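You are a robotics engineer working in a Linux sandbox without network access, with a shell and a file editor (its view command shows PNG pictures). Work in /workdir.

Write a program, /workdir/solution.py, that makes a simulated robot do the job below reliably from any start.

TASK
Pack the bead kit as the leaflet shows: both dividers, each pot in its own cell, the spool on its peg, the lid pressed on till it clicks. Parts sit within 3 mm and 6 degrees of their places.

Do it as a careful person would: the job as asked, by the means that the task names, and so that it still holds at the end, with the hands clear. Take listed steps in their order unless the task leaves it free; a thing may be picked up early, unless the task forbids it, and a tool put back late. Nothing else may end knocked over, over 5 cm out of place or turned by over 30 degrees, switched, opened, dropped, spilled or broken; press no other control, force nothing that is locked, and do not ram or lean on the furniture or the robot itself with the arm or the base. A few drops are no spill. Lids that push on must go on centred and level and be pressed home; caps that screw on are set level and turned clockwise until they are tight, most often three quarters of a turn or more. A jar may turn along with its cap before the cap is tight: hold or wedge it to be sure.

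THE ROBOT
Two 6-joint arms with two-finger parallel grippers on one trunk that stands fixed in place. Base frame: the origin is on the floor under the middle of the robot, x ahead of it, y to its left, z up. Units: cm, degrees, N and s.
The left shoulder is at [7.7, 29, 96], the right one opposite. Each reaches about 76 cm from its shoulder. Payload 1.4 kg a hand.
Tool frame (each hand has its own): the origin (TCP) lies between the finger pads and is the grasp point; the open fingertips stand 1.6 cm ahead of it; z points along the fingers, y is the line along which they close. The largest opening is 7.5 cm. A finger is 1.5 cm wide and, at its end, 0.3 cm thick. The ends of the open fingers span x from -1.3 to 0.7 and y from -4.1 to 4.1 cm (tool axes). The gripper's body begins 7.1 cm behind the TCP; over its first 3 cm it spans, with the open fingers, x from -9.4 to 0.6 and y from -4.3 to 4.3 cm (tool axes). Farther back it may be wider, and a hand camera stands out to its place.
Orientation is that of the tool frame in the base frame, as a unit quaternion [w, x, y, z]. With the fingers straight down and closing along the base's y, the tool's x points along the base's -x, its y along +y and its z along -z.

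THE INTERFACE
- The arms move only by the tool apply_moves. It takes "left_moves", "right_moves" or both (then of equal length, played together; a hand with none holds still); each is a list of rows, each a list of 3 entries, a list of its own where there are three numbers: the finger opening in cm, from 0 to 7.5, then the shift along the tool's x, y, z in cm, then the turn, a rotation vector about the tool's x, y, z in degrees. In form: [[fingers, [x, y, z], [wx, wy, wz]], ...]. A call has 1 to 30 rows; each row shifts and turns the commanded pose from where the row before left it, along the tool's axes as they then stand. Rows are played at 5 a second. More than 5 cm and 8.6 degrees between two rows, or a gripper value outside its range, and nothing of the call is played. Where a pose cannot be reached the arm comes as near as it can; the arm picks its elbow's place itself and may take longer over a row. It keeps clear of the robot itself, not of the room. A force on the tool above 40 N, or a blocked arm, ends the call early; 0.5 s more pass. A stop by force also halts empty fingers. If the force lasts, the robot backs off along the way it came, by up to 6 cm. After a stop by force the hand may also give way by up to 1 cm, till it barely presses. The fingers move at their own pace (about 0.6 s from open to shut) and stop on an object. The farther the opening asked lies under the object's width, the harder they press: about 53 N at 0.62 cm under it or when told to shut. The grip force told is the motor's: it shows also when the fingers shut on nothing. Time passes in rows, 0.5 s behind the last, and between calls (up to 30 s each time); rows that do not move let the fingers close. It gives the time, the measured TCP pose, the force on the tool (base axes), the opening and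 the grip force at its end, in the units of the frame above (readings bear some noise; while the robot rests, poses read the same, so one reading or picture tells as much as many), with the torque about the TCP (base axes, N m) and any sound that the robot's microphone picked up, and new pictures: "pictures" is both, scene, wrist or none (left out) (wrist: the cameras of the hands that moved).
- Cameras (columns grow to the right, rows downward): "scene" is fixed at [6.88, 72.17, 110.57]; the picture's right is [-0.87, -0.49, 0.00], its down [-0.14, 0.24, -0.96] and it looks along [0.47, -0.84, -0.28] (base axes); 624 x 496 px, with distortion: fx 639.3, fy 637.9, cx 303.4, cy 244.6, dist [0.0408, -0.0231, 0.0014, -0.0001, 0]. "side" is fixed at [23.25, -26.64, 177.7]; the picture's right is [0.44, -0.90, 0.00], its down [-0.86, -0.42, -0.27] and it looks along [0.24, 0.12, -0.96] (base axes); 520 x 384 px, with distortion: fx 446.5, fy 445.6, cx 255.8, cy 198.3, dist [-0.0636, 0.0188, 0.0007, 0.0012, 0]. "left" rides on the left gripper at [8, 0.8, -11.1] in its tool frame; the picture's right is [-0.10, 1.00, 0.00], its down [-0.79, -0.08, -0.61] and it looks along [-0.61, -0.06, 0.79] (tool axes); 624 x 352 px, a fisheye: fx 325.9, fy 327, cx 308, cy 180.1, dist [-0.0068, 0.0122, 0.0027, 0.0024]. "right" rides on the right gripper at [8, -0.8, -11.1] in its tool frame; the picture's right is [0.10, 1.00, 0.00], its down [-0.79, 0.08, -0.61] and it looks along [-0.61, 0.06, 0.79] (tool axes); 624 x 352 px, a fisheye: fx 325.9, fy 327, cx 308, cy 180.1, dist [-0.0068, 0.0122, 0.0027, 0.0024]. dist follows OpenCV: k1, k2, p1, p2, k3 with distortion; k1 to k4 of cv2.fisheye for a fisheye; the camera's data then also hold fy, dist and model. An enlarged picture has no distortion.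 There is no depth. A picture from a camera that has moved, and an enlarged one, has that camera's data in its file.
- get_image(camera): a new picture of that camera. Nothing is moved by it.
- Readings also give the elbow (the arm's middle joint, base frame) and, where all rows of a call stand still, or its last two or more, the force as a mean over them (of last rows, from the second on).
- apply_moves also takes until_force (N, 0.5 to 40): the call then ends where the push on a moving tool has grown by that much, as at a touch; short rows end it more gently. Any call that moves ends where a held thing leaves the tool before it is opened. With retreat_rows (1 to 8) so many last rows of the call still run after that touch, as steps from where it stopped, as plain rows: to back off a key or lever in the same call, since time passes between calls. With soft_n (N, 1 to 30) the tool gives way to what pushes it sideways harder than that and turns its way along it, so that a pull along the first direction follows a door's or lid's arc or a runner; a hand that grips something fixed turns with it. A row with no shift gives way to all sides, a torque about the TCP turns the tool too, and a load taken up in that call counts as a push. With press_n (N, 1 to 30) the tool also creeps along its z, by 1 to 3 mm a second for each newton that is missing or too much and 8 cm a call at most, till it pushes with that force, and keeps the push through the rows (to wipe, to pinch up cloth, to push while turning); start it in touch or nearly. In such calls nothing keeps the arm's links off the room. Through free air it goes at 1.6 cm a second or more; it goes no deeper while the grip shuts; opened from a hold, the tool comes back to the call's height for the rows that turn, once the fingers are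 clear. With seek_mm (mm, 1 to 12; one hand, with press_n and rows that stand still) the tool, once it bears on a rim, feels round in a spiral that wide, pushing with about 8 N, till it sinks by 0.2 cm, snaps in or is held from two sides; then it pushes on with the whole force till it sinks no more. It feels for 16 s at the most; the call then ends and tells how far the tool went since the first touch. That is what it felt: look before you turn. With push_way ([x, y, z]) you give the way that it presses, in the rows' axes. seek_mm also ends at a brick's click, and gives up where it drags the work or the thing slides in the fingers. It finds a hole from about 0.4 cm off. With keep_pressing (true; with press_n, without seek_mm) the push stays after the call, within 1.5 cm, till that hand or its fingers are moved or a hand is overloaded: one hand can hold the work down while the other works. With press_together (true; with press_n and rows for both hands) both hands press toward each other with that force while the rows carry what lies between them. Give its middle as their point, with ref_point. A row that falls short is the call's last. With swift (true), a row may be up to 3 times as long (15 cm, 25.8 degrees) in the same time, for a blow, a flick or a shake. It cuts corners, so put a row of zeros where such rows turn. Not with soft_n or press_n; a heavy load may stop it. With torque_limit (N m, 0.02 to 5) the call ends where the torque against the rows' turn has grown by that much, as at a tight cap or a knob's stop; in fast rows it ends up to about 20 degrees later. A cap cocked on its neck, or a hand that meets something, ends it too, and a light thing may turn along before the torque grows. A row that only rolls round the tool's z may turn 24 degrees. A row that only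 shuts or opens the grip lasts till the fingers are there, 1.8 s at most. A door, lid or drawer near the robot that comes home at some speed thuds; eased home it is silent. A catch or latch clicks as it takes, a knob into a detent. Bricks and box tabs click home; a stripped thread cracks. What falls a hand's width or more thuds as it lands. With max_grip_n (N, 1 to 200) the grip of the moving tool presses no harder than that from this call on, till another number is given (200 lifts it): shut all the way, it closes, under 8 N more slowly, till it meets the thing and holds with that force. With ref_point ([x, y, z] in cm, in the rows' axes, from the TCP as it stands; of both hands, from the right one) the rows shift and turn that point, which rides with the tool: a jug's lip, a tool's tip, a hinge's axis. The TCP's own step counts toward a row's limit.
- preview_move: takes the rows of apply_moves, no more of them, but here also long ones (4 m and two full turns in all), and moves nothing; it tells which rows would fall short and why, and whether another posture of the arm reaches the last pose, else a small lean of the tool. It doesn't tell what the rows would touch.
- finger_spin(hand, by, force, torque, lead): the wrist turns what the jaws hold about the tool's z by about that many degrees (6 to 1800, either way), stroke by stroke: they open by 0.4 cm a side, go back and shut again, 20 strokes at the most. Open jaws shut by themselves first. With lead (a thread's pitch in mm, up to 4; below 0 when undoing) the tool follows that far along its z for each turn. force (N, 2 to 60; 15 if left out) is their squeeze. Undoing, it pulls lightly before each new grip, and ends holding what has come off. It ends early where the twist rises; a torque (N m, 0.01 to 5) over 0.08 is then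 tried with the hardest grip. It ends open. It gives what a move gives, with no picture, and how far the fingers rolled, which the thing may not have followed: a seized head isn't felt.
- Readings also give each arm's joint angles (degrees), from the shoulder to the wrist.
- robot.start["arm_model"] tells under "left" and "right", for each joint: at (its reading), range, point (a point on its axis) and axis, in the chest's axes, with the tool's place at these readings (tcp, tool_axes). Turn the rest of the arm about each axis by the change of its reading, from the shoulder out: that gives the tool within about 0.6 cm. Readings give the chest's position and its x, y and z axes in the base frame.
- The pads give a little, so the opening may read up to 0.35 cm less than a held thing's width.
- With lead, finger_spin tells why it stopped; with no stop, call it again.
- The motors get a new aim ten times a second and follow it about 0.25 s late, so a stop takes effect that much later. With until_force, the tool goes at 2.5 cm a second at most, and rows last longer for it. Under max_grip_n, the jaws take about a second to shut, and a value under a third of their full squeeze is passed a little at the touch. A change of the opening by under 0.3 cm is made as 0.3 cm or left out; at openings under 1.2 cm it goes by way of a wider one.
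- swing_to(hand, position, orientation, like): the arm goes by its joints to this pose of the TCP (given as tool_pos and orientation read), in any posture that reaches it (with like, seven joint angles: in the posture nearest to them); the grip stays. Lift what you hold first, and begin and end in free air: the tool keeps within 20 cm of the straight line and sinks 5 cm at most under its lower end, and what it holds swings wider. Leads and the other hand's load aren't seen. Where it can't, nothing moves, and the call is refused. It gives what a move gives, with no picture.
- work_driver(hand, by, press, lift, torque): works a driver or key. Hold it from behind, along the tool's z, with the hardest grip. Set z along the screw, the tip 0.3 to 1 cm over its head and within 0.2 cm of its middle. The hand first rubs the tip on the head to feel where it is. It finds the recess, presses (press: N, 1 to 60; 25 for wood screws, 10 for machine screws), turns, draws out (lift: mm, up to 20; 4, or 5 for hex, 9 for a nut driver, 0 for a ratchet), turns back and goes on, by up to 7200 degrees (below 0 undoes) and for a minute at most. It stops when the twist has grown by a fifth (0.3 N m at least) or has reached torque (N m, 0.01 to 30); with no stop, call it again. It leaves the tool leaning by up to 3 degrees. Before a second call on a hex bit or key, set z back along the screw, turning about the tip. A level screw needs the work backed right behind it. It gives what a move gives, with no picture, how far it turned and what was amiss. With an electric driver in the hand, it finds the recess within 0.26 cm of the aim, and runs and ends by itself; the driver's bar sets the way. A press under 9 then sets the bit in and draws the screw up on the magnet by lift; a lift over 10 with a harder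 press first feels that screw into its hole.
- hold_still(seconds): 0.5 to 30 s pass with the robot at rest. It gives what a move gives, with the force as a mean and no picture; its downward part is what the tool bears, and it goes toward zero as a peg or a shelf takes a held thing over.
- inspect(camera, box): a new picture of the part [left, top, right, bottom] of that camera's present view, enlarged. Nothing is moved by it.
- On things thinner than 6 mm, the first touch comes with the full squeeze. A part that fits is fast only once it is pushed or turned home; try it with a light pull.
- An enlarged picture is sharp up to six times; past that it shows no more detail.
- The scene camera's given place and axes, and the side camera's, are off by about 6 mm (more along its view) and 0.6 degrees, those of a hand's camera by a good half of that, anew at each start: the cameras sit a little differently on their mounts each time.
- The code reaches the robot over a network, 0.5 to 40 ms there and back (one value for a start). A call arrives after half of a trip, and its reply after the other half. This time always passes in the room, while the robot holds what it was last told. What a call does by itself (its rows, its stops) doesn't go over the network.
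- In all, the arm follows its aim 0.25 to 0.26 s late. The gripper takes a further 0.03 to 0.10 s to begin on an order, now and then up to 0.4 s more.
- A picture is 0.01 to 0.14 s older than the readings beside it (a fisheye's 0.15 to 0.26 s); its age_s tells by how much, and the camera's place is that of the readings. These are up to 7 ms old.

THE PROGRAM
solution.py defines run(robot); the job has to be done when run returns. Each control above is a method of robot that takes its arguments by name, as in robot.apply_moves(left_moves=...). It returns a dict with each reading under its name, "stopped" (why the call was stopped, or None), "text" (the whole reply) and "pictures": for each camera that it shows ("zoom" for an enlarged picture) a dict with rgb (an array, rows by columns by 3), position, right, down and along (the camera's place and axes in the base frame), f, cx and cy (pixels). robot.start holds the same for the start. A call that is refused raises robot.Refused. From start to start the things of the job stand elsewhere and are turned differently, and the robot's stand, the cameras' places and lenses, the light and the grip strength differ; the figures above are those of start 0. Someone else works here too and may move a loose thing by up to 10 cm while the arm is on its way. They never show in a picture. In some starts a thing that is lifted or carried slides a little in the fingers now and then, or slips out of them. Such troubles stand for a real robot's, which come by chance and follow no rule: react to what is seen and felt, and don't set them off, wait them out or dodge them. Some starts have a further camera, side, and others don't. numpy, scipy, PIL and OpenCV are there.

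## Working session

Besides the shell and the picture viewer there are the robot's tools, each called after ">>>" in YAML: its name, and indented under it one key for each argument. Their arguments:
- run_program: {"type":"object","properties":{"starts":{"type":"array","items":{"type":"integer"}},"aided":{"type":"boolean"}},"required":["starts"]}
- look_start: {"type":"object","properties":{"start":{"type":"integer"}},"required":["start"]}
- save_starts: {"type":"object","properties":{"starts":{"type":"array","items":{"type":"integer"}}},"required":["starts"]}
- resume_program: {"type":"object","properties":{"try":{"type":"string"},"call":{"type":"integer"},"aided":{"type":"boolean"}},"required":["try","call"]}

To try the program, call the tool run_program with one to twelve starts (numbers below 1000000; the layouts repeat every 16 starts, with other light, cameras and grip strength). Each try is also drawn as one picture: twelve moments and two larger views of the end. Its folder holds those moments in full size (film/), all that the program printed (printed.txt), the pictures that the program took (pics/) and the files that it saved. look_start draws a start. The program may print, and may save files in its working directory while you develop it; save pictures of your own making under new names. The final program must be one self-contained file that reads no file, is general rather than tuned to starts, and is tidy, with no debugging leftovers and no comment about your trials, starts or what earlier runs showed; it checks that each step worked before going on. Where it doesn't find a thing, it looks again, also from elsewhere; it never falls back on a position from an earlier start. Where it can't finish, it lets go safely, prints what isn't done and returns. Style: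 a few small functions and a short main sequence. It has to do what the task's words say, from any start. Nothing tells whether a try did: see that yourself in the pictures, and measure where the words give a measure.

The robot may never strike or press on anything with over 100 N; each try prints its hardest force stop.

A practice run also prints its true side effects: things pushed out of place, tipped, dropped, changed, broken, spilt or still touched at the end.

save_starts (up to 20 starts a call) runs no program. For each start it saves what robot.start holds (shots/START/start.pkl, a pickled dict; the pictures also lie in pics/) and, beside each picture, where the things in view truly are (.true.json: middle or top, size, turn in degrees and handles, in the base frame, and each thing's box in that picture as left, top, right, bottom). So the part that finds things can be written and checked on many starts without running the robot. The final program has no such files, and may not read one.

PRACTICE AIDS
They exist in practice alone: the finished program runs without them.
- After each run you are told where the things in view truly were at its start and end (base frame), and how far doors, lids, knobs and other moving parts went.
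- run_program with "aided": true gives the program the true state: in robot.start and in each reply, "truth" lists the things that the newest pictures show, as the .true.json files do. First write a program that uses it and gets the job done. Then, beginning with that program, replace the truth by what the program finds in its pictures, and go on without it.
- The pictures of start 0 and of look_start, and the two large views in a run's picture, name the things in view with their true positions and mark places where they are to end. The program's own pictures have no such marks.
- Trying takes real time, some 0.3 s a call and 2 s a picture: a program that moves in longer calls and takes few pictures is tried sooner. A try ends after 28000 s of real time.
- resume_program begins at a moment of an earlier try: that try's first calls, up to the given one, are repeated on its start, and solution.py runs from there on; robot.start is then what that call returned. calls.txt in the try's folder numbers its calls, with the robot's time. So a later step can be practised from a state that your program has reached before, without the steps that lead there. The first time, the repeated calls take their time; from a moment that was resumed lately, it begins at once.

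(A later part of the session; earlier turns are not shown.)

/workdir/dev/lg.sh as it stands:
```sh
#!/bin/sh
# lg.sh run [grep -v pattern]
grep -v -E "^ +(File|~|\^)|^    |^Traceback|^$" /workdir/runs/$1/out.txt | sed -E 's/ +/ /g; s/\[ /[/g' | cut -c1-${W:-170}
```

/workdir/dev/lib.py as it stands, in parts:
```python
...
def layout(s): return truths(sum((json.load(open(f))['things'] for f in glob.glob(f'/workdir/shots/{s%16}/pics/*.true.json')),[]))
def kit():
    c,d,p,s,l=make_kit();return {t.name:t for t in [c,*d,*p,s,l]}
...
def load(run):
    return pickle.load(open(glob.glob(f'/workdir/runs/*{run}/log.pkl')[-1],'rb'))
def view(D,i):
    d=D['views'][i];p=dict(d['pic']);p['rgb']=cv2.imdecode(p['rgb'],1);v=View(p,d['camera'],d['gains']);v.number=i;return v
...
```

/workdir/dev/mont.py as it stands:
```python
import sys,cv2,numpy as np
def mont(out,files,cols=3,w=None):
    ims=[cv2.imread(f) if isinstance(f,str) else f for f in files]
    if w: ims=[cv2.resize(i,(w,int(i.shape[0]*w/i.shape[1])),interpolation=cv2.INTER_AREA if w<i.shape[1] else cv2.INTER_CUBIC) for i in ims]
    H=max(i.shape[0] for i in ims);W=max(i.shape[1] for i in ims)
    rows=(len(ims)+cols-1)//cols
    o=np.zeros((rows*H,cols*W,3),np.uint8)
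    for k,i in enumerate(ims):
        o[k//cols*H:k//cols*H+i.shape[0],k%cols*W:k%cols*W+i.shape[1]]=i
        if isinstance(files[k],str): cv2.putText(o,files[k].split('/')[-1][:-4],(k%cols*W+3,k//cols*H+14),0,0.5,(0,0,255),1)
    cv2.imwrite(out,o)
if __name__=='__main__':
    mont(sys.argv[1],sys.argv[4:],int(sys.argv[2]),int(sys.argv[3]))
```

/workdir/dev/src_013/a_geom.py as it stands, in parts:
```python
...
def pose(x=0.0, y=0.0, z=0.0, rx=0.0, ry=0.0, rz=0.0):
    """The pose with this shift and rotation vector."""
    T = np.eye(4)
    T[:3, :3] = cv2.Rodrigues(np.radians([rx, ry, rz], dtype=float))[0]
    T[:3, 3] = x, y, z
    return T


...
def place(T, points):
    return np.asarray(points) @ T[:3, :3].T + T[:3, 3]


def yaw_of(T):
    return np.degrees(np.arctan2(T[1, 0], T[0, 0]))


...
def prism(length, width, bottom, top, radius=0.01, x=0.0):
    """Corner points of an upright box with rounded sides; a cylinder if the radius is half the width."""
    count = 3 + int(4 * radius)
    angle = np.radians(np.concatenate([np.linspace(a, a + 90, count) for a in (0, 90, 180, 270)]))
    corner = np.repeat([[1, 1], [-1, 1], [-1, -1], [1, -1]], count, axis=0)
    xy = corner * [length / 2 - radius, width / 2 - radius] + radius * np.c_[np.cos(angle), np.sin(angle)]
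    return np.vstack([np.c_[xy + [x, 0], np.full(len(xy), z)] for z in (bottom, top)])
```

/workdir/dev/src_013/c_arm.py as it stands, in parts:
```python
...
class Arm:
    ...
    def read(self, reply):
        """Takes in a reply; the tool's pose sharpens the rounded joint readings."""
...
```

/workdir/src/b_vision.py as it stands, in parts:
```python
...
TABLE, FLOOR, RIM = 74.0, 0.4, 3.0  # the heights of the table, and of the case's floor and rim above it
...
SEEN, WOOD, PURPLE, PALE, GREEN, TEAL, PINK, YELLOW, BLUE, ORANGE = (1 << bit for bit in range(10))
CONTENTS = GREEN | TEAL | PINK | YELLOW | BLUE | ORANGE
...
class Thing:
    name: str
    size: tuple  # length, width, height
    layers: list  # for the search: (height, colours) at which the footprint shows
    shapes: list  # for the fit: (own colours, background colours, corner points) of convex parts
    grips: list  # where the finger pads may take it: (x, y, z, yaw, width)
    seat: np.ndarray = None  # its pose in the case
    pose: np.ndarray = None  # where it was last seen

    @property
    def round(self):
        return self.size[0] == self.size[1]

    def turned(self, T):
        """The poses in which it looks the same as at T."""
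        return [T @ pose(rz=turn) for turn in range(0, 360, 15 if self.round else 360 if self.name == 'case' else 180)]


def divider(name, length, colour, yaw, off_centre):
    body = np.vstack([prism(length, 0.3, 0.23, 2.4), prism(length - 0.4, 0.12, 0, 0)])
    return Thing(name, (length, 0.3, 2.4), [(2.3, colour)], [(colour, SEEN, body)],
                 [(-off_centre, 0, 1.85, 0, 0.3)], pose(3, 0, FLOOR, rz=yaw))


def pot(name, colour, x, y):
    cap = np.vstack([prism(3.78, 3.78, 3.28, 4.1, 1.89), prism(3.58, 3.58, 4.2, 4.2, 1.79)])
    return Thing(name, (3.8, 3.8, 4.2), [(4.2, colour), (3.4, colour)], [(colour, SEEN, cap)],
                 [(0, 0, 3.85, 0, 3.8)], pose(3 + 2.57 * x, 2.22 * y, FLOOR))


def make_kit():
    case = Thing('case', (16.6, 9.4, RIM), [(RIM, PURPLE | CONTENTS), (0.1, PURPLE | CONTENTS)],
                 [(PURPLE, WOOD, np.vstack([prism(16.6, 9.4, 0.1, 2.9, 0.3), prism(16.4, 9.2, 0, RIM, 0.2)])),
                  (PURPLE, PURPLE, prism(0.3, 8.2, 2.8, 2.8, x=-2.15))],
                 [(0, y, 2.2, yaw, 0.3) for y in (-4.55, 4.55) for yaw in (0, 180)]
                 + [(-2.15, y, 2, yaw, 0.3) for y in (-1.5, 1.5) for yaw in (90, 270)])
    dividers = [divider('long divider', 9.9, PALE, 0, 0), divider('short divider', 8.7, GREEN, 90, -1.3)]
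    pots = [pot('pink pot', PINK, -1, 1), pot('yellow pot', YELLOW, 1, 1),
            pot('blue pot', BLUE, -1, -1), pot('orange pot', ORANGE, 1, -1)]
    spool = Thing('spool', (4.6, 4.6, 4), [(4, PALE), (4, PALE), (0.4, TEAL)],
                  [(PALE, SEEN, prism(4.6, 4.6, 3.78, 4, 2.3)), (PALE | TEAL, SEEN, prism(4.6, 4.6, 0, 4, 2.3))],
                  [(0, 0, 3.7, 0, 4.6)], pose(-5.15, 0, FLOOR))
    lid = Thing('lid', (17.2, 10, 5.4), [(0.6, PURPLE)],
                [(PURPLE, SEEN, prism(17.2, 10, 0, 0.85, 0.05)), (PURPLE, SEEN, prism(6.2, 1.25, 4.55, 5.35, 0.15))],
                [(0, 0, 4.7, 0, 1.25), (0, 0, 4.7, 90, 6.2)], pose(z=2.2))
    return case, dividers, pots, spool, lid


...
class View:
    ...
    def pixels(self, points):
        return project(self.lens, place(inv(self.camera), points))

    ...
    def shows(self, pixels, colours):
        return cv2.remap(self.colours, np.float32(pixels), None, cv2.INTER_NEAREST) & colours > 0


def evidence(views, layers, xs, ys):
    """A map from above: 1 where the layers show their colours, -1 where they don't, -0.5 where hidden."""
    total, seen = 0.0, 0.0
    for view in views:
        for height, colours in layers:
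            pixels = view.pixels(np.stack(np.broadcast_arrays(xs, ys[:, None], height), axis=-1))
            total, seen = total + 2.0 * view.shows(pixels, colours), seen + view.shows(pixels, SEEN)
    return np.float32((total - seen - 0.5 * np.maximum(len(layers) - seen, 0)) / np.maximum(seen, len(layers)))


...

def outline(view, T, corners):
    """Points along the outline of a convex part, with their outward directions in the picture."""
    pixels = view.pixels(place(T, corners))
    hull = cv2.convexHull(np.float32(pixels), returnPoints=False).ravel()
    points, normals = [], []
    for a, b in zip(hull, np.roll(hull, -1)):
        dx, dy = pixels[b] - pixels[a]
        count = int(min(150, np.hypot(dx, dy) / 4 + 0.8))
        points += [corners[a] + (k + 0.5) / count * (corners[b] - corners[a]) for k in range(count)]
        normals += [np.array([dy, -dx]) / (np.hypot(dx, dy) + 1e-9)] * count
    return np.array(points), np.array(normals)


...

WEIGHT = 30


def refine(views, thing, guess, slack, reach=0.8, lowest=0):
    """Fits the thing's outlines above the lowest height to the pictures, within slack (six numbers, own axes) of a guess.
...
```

```bash
cd /workdir && for s in 19 20 23; do W=200 dev/lg.sh 014_start$s | cut -d' ' -f5-; done
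```

```text
sag left [0.02 -0.27 -0.19 -0.05 -0.04 -0.10]
tap left 1 1 1.0:0.01 1.0:-0.02 1.4:0.00 1.4:0.05* 1.8:0.37* 1.8:0.40 2.2:0.87 2.2:0.31* 2.6:0.30* 2.6:-0.00 3.0:0.32 3.0:0.07
tap left 1 -1 1.0:0.09 1.0:0.06 1.4:0.04* 1.4:0.19 1.8:0.29 1.8:0.57* 2.2:0.82 2.2:0.63 2.6:1.17 2.6:0.92 3.0:0.54* 3.0:0.97*
tap left 2 1 1.2:0.59 1.2:-0.01 1.8:0.37 1.8:0.33 2.4:0.70 2.4:0.11*
tap left 2 -1 1.2:-0.27* 1.2:-0.01 1.8:-0.22 1.8:-0.67 2.4:-0.61* 2.4:-0.23
tap left 0 1 0.8:0.17 0.8:0.10 1.3:0.25 1.3:0.23 1.8:0.30 1.8:0.30
tap left 0 -1 0.8:0.13 0.8:0.01 1.3:0.36 1.3:0.37 1.8:0.31 1.8:0.32
tap left 3 1 1.0:0.11 1.0:0.03* 2.0:0.48 2.0:0.13 3.0:0.78 3.0:0.48
tap left 3 -1 1.0:0.11 1.0:0.28 2.0:-0.01 2.0:0.10 3.0:0.31 3.0:0.74*
ramp left 1 0.4:-0.00 0.6:0.08 0.8:0.05 1.0:0.06 1.2:0.07 1.4:0.53 1.6:0.52 1.8:0.54 2.0:0.91 2.2:1.11 2.4:1.12 2.6:2.08 2.8:2.07 3.0:2.06
ramp left -1 0.4:0.02 0.6:0.07 0.8:0.03 1.0:0.05 1.2:0.08 1.4:0.72 1.6:0.74 1.8:0.73 2.0:1.23 2.2:1.24 2.4:1.23 2.6:1.53 2.8:1.54 3.0:2.03
sag right [-0.00 -0.09 0.19 -0.18 0.04 0.07]
tap right 1 1 1.0:0.02* 1.0:-0.07 1.4:0.11 1.4:0.03 1.8:0.22 1.8:0.25 2.2:0.69* 2.2:0.05 2.6:0.33* 2.6:0.36 3.0:0.96* 3.0:0.29*
tap right 1 -1 1.0:-0.06 1.0:-0.01* 1.4:0.04 1.4:0.06 1.8:-0.03* 1.8:0.10 2.2:-0.07 2.2:0.28* 2.6:0.70 2.6:0.51* 3.0:0.58 3.0:0.17*
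tap right 2 1 1.2:0.23 1.2:-0.01 1.8:0.39 1.8:-0.39* 2.4:0.71* 2.4:0.42
tap right 2 -1 1.2:0.15 1.2:0.29 1.8:0.66 1.8:1.02 2.4:0.61* 2.4:0.59
tap right 0 1 0.8:0.06* 0.8:0.06 1.3:-0.01* 1.3:0.16* 1.8:0.39* 1.8:0.34*
tap right 0 -1 0.8:0.11 0.8:0.04 1.3:0.04 1.3:0.23* 1.8:0.39* 1.8:0.32*
tap right 3 1 1.0:0.43* 1.0:0.32 2.0:0.50 2.0:-0.10 3.0:0.10* 3.0:-0.10
tap right 3 -1 1.0:0.22 1.0:0.08 2.0:0.30 2.0:-0.08 3.0:0.47* 3.0:0.58*
ramp right 1 0.4:0.03 0.6:0.12 0.8:0.11 1.0:0.14 1.2:0.22 1.4:0.22 1.6:0.80 1.8:0.90 2.0:0.90 2.2:1.53 2.4:1.58 2.6:1.67 2.8:1.68 3.0:2.40
ramp right -1 0.4:0.02 0.6:0.06 0.8:0.08 1.0:0.14 1.2:0.23 1.4:0.28 1.6:0.39 1.8:0.48 2.0:0.94 2.2:1.06 2.4:1.55 2.6:1.58 2.8:1.75 3.0:1.81
end
sag left [0.02 -0.13 0.08 -0.09 0.06 0.13]
tap left 1 1 1.0:0.03 1.0:0.00 1.4:0.12 1.4:0.00* 1.8:0.44 1.8:0.28* 2.2:0.24* 2.2:0.18* 2.6:0.44 2.6:0.04 3.0:0.32 3.0:0.99*
tap left 1 -1 1.0:-0.02 1.0:0.00 1.4:0.01 1.4:0.15 1.8:0.42 1.8:0.50 2.2:0.45 2.2:0.50 2.6:1.29* 2.6:0.87 3.0:1.10* 3.0:1.14
tap left 2 1 1.2:0.00 1.2:0.14 1.8:0.64 1.8:0.48 2.4:0.42 2.4:-0.48*
tap left 2 -1 1.2:0.14* 1.2:0.08 1.8:0.14 1.8:0.06 2.4:0.22* 2.4:0.81
tap left 0 1 0.8:0.04 0.8:0.06* 1.3:0.16* 1.3:0.22* 1.8:0.35 1.8:0.36
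tap left 0 -1 0.8:0.23 0.8:0.15 1.3:0.24 1.3:0.29 1.8:0.34 1.8:0.24
tap left 3 1 1.0:0.32 1.0:0.04 2.0:0.46 2.0:0.97* 3.0:0.46* 3.0:0.23*
tap left 3 -1 1.0:0.61* 1.0:0.25 2.0:-0.09* 2.0:0.53* 3.0:0.71 3.0:0.80
ramp left 1 0.4:-0.00 0.6:-0.01 0.8:-0.01 1.0:0.24 1.2:0.19 1.4:0.45 1.6:0.46 1.8:0.44 2.0:0.64 2.2:1.30 2.4:1.30 2.6:1.29 2.8:1.28 3.0:2.28
ramp left -1 0.4:0.01 0.6:0.05 0.8:0.18 1.0:0.15 1.2:0.18 1.4:0.30 1.6:0.37 1.8:0.88 2.0:1.18 2.2:1.19 2.4:1.54 2.6:1.54 2.8:1.81 3.0:2.27
sag right [-0.06 -0.11 -0.18 -0.11 0.05 -0.06]
tap right 1 1 1.0:0.03 1.0:0.05 1.4:-0.03 1.4:0.08 1.8:0.43 1.8:0.10* 2.2:0.76 2.2:0.41 2.6:1.27* 2.6:1.11 3.0:0.46* 3.0:0.61
tap right 1 -1 1.0:-0.03* 1.0:0.03 1.4:-0.04* 1.4:0.11* 1.8:0.01 1.8:0.22 2.2:0.37* 2.2:0.37 2.6:0.58* 2.6:0.60 3.0:1.00* 3.0:0.98*
tap right 2 1 1.2:0.30 1.2:0.77 1.8:1.21 1.8:0.97 2.4:1.37* 2.4:0.75
tap right 2 -1 1.2:0.28 1.2:-0.00 1.8:-0.58 1.8:0.05 2.4:-0.17 2.4:0.32
tap right 0 1 0.8:0.01 0.8:0.02 1.3:0.07 1.3:0.19 1.8:0.42 1.8:0.33
tap right 0 -1 0.8:0.12 0.8:0.01* 1.3:0.03 1.3:0.08* 1.8:0.21 1.8:0.20*
tap right 3 1 1.0:0.39 1.0:0.23 2.0:0.94 2.0:0.03 3.0:0.21 3.0:0.45
tap right 3 -1 1.0:0.05 1.0:0.35 2.0:0.60 2.0:0.07 3.0:0.25 3.0:0.68
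ramp right 1 0.4:0.02 0.6:0.03 0.8:0.08 1.0:0.08 1.2:0.48 1.4:0.49 1.6:0.52 1.8:1.03 2.0:1.09 2.2:1.36 2.4:1.38 2.6:1.47 2.8:2.10 3.0:2.13
ramp right -1 0.4:0.09 0.6:0.09 0.8:0.09 1.0:0.14 1.2:0.82 1.4:0.85 1.6:0.91 1.8:1.34 2.0:1.38 2.2:1.40 2.4:1.58 2.6:1.75 2.8:2.00 3.0:2.03
end
sag left [-0.01 -0.32 -0.05 0.00 -0.00 0.00]
tap left 1 1 1.0:-0.02* 1.0:0.02 1.4:0.01* 1.4:0.06 1.8:0.01 1.8:0.03 2.2:0.74* 2.2:0.49 2.6:0.50* 2.6:0.46 3.0:0.31* 3.0:0.41
tap left 1 -1 1.0:0.20 1.0:0.09 1.4:0.13 1.4:0.06* 1.8:0.34 1.8:1.07* 2.2:0.60* 2.2:0.28* 2.6:0.47 2.6:0.84 3.0:0.90 3.0:0.71
tap left 2 1 1.2:-0.10 1.2:0.11 1.8:0.79 1.8:0.64 2.4:-0.04 2.4:0.61
tap left 2 -1 1.2:0.38 1.2:0.50 1.8:0.64 1.8:0.87 2.4:1.61* 2.4:1.01
tap left 0 1 0.8:-0.01 0.8:-0.05 1.3:0.16* 1.3:0.11 1.8:0.20 1.8:0.08
tap left 0 -1 0.8:0.30* 0.8:0.18* 1.3:0.29 1.3:0.27* 1.8:0.33 1.8:0.44
tap left 3 1 1.0:0.28 1.0:0.24 2.0:0.54 2.0:0.25 3.0:0.46 3.0:0.03*
tap left 3 -1 1.0:0.38 1.0:0.14 2.0:0.50 2.0:0.18 3.0:0.28 3.0:0.31
ramp left 1 0.4:-0.03 0.6:0.02 0.8:0.02 1.0:0.04 1.2:0.04 1.4:0.16 1.6:0.17 1.8:0.92 2.0:0.94 2.2:1.08 2.4:1.38 2.6:1.72 2.8:1.75 3.0:1.91
ramp left -1 0.4:0.09 0.6:0.10 0.8:0.14 1.0:0.11 1.2:0.24 1.4:0.24 1.6:0.78 1.8:0.75 2.0:1.13 2.2:1.10 2.4:1.30 2.6:1.34 2.8:1.91 3.0:1.90
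sag right [-0.04 -0.13 -0.37 0.12 -0.02 -0.03]
tap right 1 1 1.0:-0.00* 1.0:0.01 1.4:-0.02 1.4:0.10 1.8:0.29 1.8:0.26 2.2:0.73 2.2:0.27 2.6:0.52 2.6:0.59* 3.0:0.84 3.0:0.83*
tap right 1 -1 1.0:-0.08 1.0:0.06 1.4:-0.05 1.4:0.05 1.8:0.03* 1.8:0.38 2.2:0.26 2.2:0.28 2.6:0.52* 2.6:0.69 3.0:1.02 3.0:0.96*
tap right 2 1 1.2:0.11 1.2:0.15 1.8:0.55 1.8:0.29 2.4:0.49 2.4:0.05
tap right 2 -1 1.2:0.50 1.2:0.02 1.8:0.49 1.8:0.60 2.4:0.38 2.4:0.70
tap right 0 1 0.8:0.00* 0.8:-0.01 1.3:0.18 1.3:0.12 1.8:0.26 1.8:0.28
tap right 0 -1 0.8:0.17 0.8:0.07 1.3:0.27* 1.3:0.31* 1.8:0.34 1.8:0.32
tap right 3 1 1.0:0.39 1.0:0.45 2.0:0.65 2.0:0.47 3.0:0.69 3.0:0.73*
tap right 3 -1 1.0:0.17 1.0:0.10 2.0:0.94* 2.0:0.26 3.0:0.38 3.0:0.03*
ramp right 1 0.4:0.01 0.6:-0.05 0.8:0.00 1.0:0.01 1.2:0.43 1.4:0.48 1.6:0.88 1.8:0.93 2.0:0.88 2.2:1.29 2.4:1.62 2.6:1.63 2.8:2.08 3.0:2.04
ramp right -1 0.4:-0.01 0.6:0.01 0.8:0.04 1.0:0.09 1.2:0.07 1.4:0.62 1.6:0.76 1.8:0.76 2.0:1.27 2.2:1.25 2.4:1.54 2.6:1.49 2.8:1.61 3.0:1.85
end
```

```bash
cd /workdir/dev && cat > w6.py <<'E'
from lib import *
D=load('011_start0')
for n,(name,k,r) in enumerate(D['calls']):
    if n>=53 and name=='apply_moves':
        rows=k['right_moves'];print(n,r['time'],len(rows),rows[0][0],r['right_tool_pos'],r['right_gripper_width'],r['right_grip_force'],np.round([x[1] for x in rows[:8]],1).tolist())
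print(r['text'][:900]);print(r.keys())
E
python3 w6.py | cut -c1-400; tail -5 ../runs/011_start0/calls.txt | cut -c1-200
```

```text
53 110.1 16 3.3 [41.81, -2.88, 76.9] 3.3 0.0 [[0.0, 0.0, 0.6], [0.0, 0.0, 1.3], [0.0, 0.0, 1.3], [0.0, 0.0, 1.3], [0.0, 0.0, 0.6], [0.5, 0.5, 0.9], [-0.9, -0.9, -1.6], [0.8, 0.7, 1.4]]
54 111.2 2 0 [41.83, -2.93, 76.89] 0.24 52.6 [[0.0, 0.0, 0.0], [0.0, 0.0, 0.0]]
55 112.8 5 0 [41.68, -3.04, 77.7] 0.24 52.8 [[-0.2, 0.0, -0.9], [0.0, 0.0, -0.5], [-0.0, 0.0, -0.5], [0.0, 0.0, -0.3], [0.0, 0.0, 0.0]]
56 113.9 3 0 [41.43, -3.28, 79.0] 0.24 52.9 [[0.2, -0.1, -0.6], [0.2, -0.1, -0.6], [-0.0, 0.0, -0.0]]
58 115.7 6 0 [41.28, -3.44, 85.95] 0.0 41.1 [[0.0, -0.0, -0.9], [0.1, -0.0, -1.7], [0.1, -0.0, -1.7], [0.1, -0.0, -1.7], [0.1, -0.0, -0.8], [0.0, 0.0, -0.0]]
time: 115.7
left_tool_pos: [29.28, 34.51, 102.01]
left_orientation: [-0.001, -0.117, 0.993, 0.001]
left_contact_force: [0.2, -1.0, 0.6]
left_moment: [0.07, 0.0, 0.05]
left_gripper_width: 0.0
left_grip_force: 41.1
left_joint angles: [-11.3, 2.6, 0.0, 92.8, 84.7, 90.1, 2.1]
left_elbow: [9.11, 30.61, 122.4]
right_tool_pos: [41.28, -3.44, 85.95]
right_orientation: [-0.02, -0.106, 0.994, -0.002]
right_contact_force: [-0.1, -0.9, -2.7]
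right_moment: [0.04, -0.05, -0.04]
right_gripper_width: 0.0
right_grip_force: 41.1
right_joint angles: [34.5, 55.9, 0.0, 50.1, 76.1, 89.1, 22.2]
right_elbow: [25.69, -16.51, 110.8]
right joints allow a turn about the tool's z of: [90.0, -140.0]
chest position: [-0.01, -0.03, 95.99]
chest axes: [[1.0, 0.0, 0.0], [0.0, 1.0, 0.0], [0.0, 0.0, 1.0]]
stopped in row 6 (right hand): the held thing left the tool; the commanded pose is now the measured one
dict_keys(['stopped', 'text', 'time', 'left_tool_pos', 'left_orientation', 'left_contact_force', 'left_moment', 'left_gripper_width', 'left_grip_force', 'left_joint angles', 'left_elbow', 'right_tool_pos', 'right_orientation', 'right_contact_force', 'right_moment', 'right_gripper_width', 'right_grip_force', 'right_joint angles', 'right_elbow', "right joints allow a turn about the tool's z of", 'ch
55 111.2 s apply_moves
56 112.8 s apply_moves
57 113.9 s apply_moves
58 113.9 s inspect
59 115.7 s apply_moves
```

View /workdir/runs/011_start0/film.png

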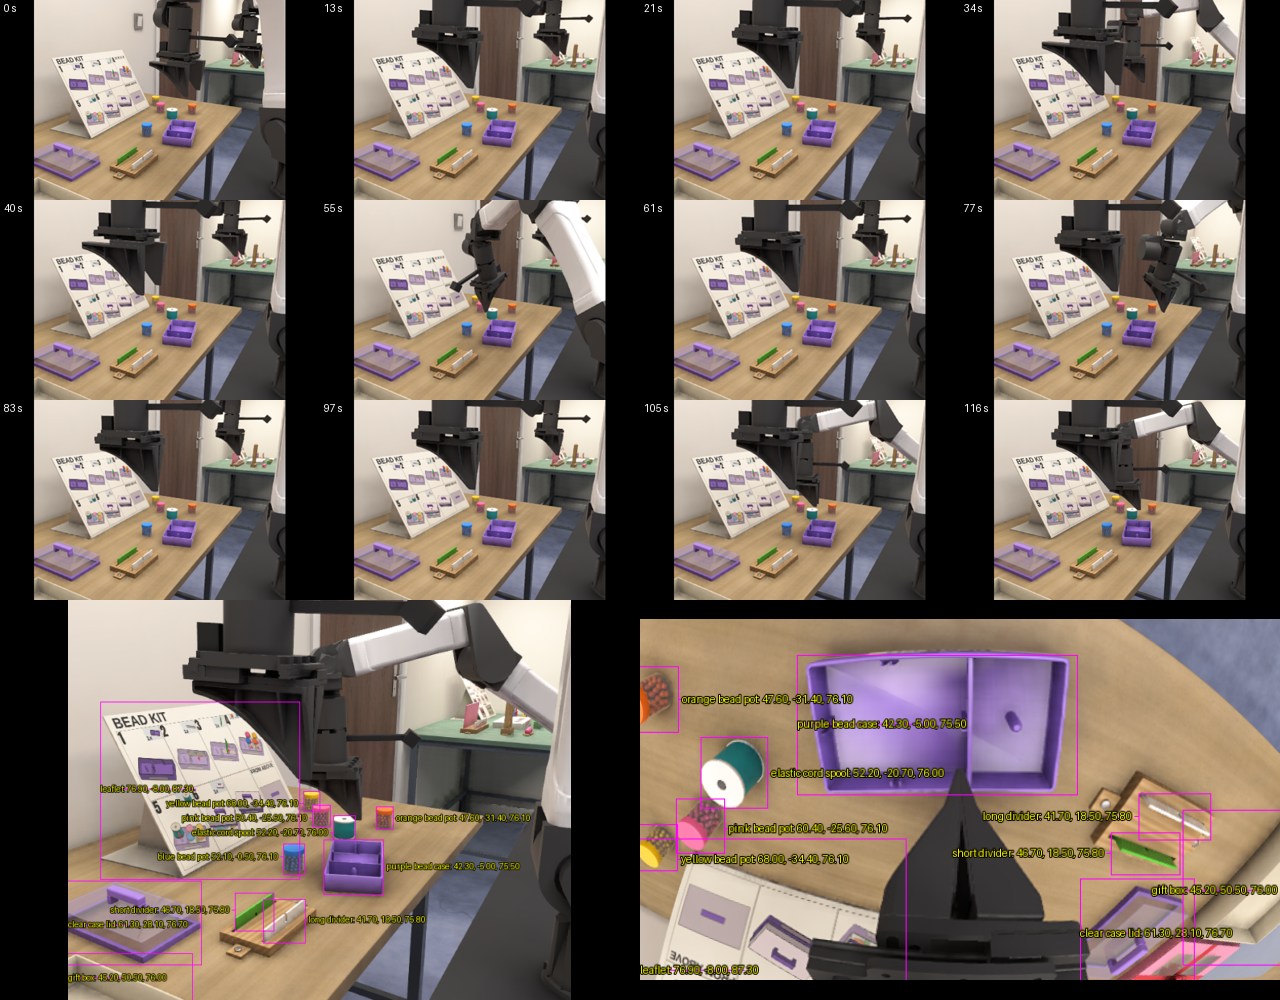

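```bash
cd /workdir && python3 - <<'E'
s=open('src/b_vision.py').read()
s=s.replace("layers: list  # for the search: (height, colours) at which the footprint shows",
            "faces: list  # for the search: (colours, length, width, height) of level faces; round if as long as wide")
s=s.replace("[(2.3, colour)], [(colour, SEEN, body)]","[(colour, length, 0.3, 2.3)], [(colour, SEEN, body)]")
s=s.replace("[(4.2, colour), (3.4, colour)], [(colour, SEEN, cap)]","[(colour, 3.8, 3.8, 4.2), (colour, 3.8, 3.8, 3.4)], [(colour, SEEN, cap)]")
s=s.replace("[(RIM, PURPLE | CONTENTS), (0.1, PURPLE | CONTENTS)]","[(PURPLE | CONTENTS, 16.6, 9.4, z) for z in (0.1, RIM)]")
s=s.replace("[(4, PALE), (4, PALE), (0.4, TEAL)]","[(PALE, 4.6, 4.6, 4), (TEAL | PALE, 4.4, 4.4, 2), (TEAL, 4.4, 4.4, 0.4)]")
a=s.index("    lid = Thing('lid'");b=s.index("    return case, dividers")
s=s[:a]+'''    lid = Thing('lid', (17.2, 10, 5.4), [(PURPLE | PALE, 17.2, 10, 0.4), (PURPLE | PALE, 17.2, 10, 3), (PURPLE, 6.2, 1.25, 5.1)],
                [(PURPLE | PALE, WOOD, prism(17.2, 10, 0, 3, 0.05)), (SEEN, SEEN, prism(17.2, 10, 0.85, 0.85, 0.05)),
                 (PURPLE, SEEN, prism(6.2, 1.25, 4.55, 5.35, 0.15))],
                [(0, 0, 4.7, 0, 1.25), (0, 0, 4.7, 90, 6.2)], pose(z=2.2))
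'''+s[b:]
a=s.index("def evidence(");b=s.index("def outline(")
s=s[:a]+'''def evidence(views, colours, xs, ys, z):
    """A map of a level plane: 1 where it shows these colours, -1 where it doesn't, -0.5 where it is hidden."""
    points = np.stack(np.broadcast_arrays(xs, ys[:, None], z), axis=-1)
    hits, seen = np.sum([[view.shows(view.pixels(points), bits) for bits in (colours, SEEN)] for view in views], axis=0)
    return np.float32(np.where(seen, 2 * hits / np.maximum(seen, 1) - 1, -0.5))


def template(length, width, yaw, cell):
    """Weights that favour a face and count against what lies around it."""
    steps = cell * np.arange(-int((np.hypot(length, width) / 2 + 1.5) / cell), 0.5)
    steps = np.r_[steps, -steps[-2::-1]]
    x, y, _ = np.moveaxis(place(pose(rz=-yaw), np.stack(np.broadcast_arrays(steps, steps[:, None], 0), axis=-1)), -1, 0)
    beyond = np.hypot(x, y) - length / 2 if length == width else np.maximum(abs(x) - length / 2, abs(y) - width / 2)
    inside, border = beyond < 0.05, (beyond > 0.2) & (beyond < 1.2)
    return np.float32(inside / inside.sum() - border / border.sum()) / 2


def search(views, thing, centre, span, yaws=range(0, 180, 3)):
    """The likeliest upright pose of a thing within span of a point, and its score from 0 to 1."""
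    cell, border = 0.2, thing.size[0] / 2 + 2
    xs, ys = (c + np.arange(-s - border, s + border, cell) for c, s in zip(centre, np.broadcast_to(span, 2)))
    maps = [(evidence(views, colours, xs, ys, centre[2] + height), size) for colours, *size, height in thing.faces]
    best, cut = (None, -1.0), int(border / cell)
    for yaw in [0] if thing.round else yaws:
        scores = np.mean([cv2.filter2D(picture, -1, template(*size, yaw, cell)) for picture, size in maps], axis=0)
        _, score, _, (column, row) = cv2.minMaxLoc(scores[cut:-cut, cut:-cut])
        if score > best[1]:
            best = pose(xs[column + cut], ys[row + cut], centre[2], rz=yaw), score
    return best


'''+s[b:]
s=s.replace("WEIGHT = 30\n\n\n","").replace("WEIGHT","30")
open('src/b_vision.py','w').write(s)
E
cd dev && cat > w7.py <<'E'
# survey on the logged overviews
from lib import *
K=kit()
for run in sys.argv[1:]:
    D=load(run);L=layout(int(run.split('start')[1]))
    idx=[i for i,d in enumerate(D['views']) if d['pic'].get('model')=='fisheye']
    first=[f['view'] for f in D['fits'] if f['name']!='case'];last=min(first+[999])
    grp=[i for i in idx if i<last and i+1 in idx and i+2 in idx and i+3 in idx][-1];V=[view(D,i) for i in range(grp,grp+4)];out=[]
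    for n in ('case','lid','spool','pink pot','yellow pot','blue pot','orange pot','short divider','long divider'):
        t=K[n];t0=time.time()
        where=(S[:3,3],(7,1.5),yaw_of(S)+np.arange(-6,7,3)) if n[:4]=='long' else ((50,-9,74),(28,39)) if t.round else ((50,0,74),(28,40)) if n=='case' else ((50,15,74+0.6*('div' in n)),(28,35))
        S,sc=search(V,t,*where);e=norm((S-L[n])[:2,3]);out.append('%s %.2f/%.1f%s'%(n[:4],sc,e,'' if e<4 else '!!!'))
    print(run,grp,*out)
E
time python3 w7.py 013_start17 013_start19 013_start20 013_start23 012_start13 012_start4 011_start0 011_start11 011_start3 011_start9 010_start10 010_start15 010_start2 010_start5 2>&1 | cut -c1-200
```

```text
013_start17 20 case 0.56/1.4 lid 0.44/0.7 spoo 0.48/1.1 pink 0.55/1.1 yell 0.70/1.6 blue 0.79/1.4 oran 0.43/1.2 shor 0.33/0.6 long 0.34/1.2
013_start19 20 case 0.59/1.6 lid 0.43/19.7!!! spoo 0.41/1.4 pink 0.58/1.3 yell 0.54/1.3 blue 0.57/1.5 oran 0.53/3.0 shor 0.56/1.1 long 0.75/1.1
013_start20 20 case 0.54/0.6 lid 0.50/1.3 spoo 0.44/1.0 pink 0.52/1.1 yell 0.46/0.8 blue 0.50/1.1 oran 0.44/1.1 shor 0.71/2.5 long 0.73/1.7
013_start23 20 case 0.48/0.5 lid 0.43/0.2 spoo 0.41/0.6 pink 0.49/0.2 yell 0.47/0.4 blue 0.59/0.6 oran 0.47/0.6 shor 0.77/0.3 long 0.74/0.2
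Traceback (most recent call last):
  File "/workdir/dev/w7.py", line 8, in <module>
    grp=[i for i in idx if i<last and i+1 in idx and i+2 in idx and i+3 in idx][-1];V=[view(D,i) for i in range(grp,grp+4)];out=[]
        ~~~~~~~~~~~~~~~~~~~~~~~~~~~~~~~~~~~~~~~~~~~~~~~~~~~~~~~~~~~~~~~~~~~~~~~^^^^
IndexError: list index out of range
real	0m15.726s
user	0m15.253s
sys	0m0.754s
```

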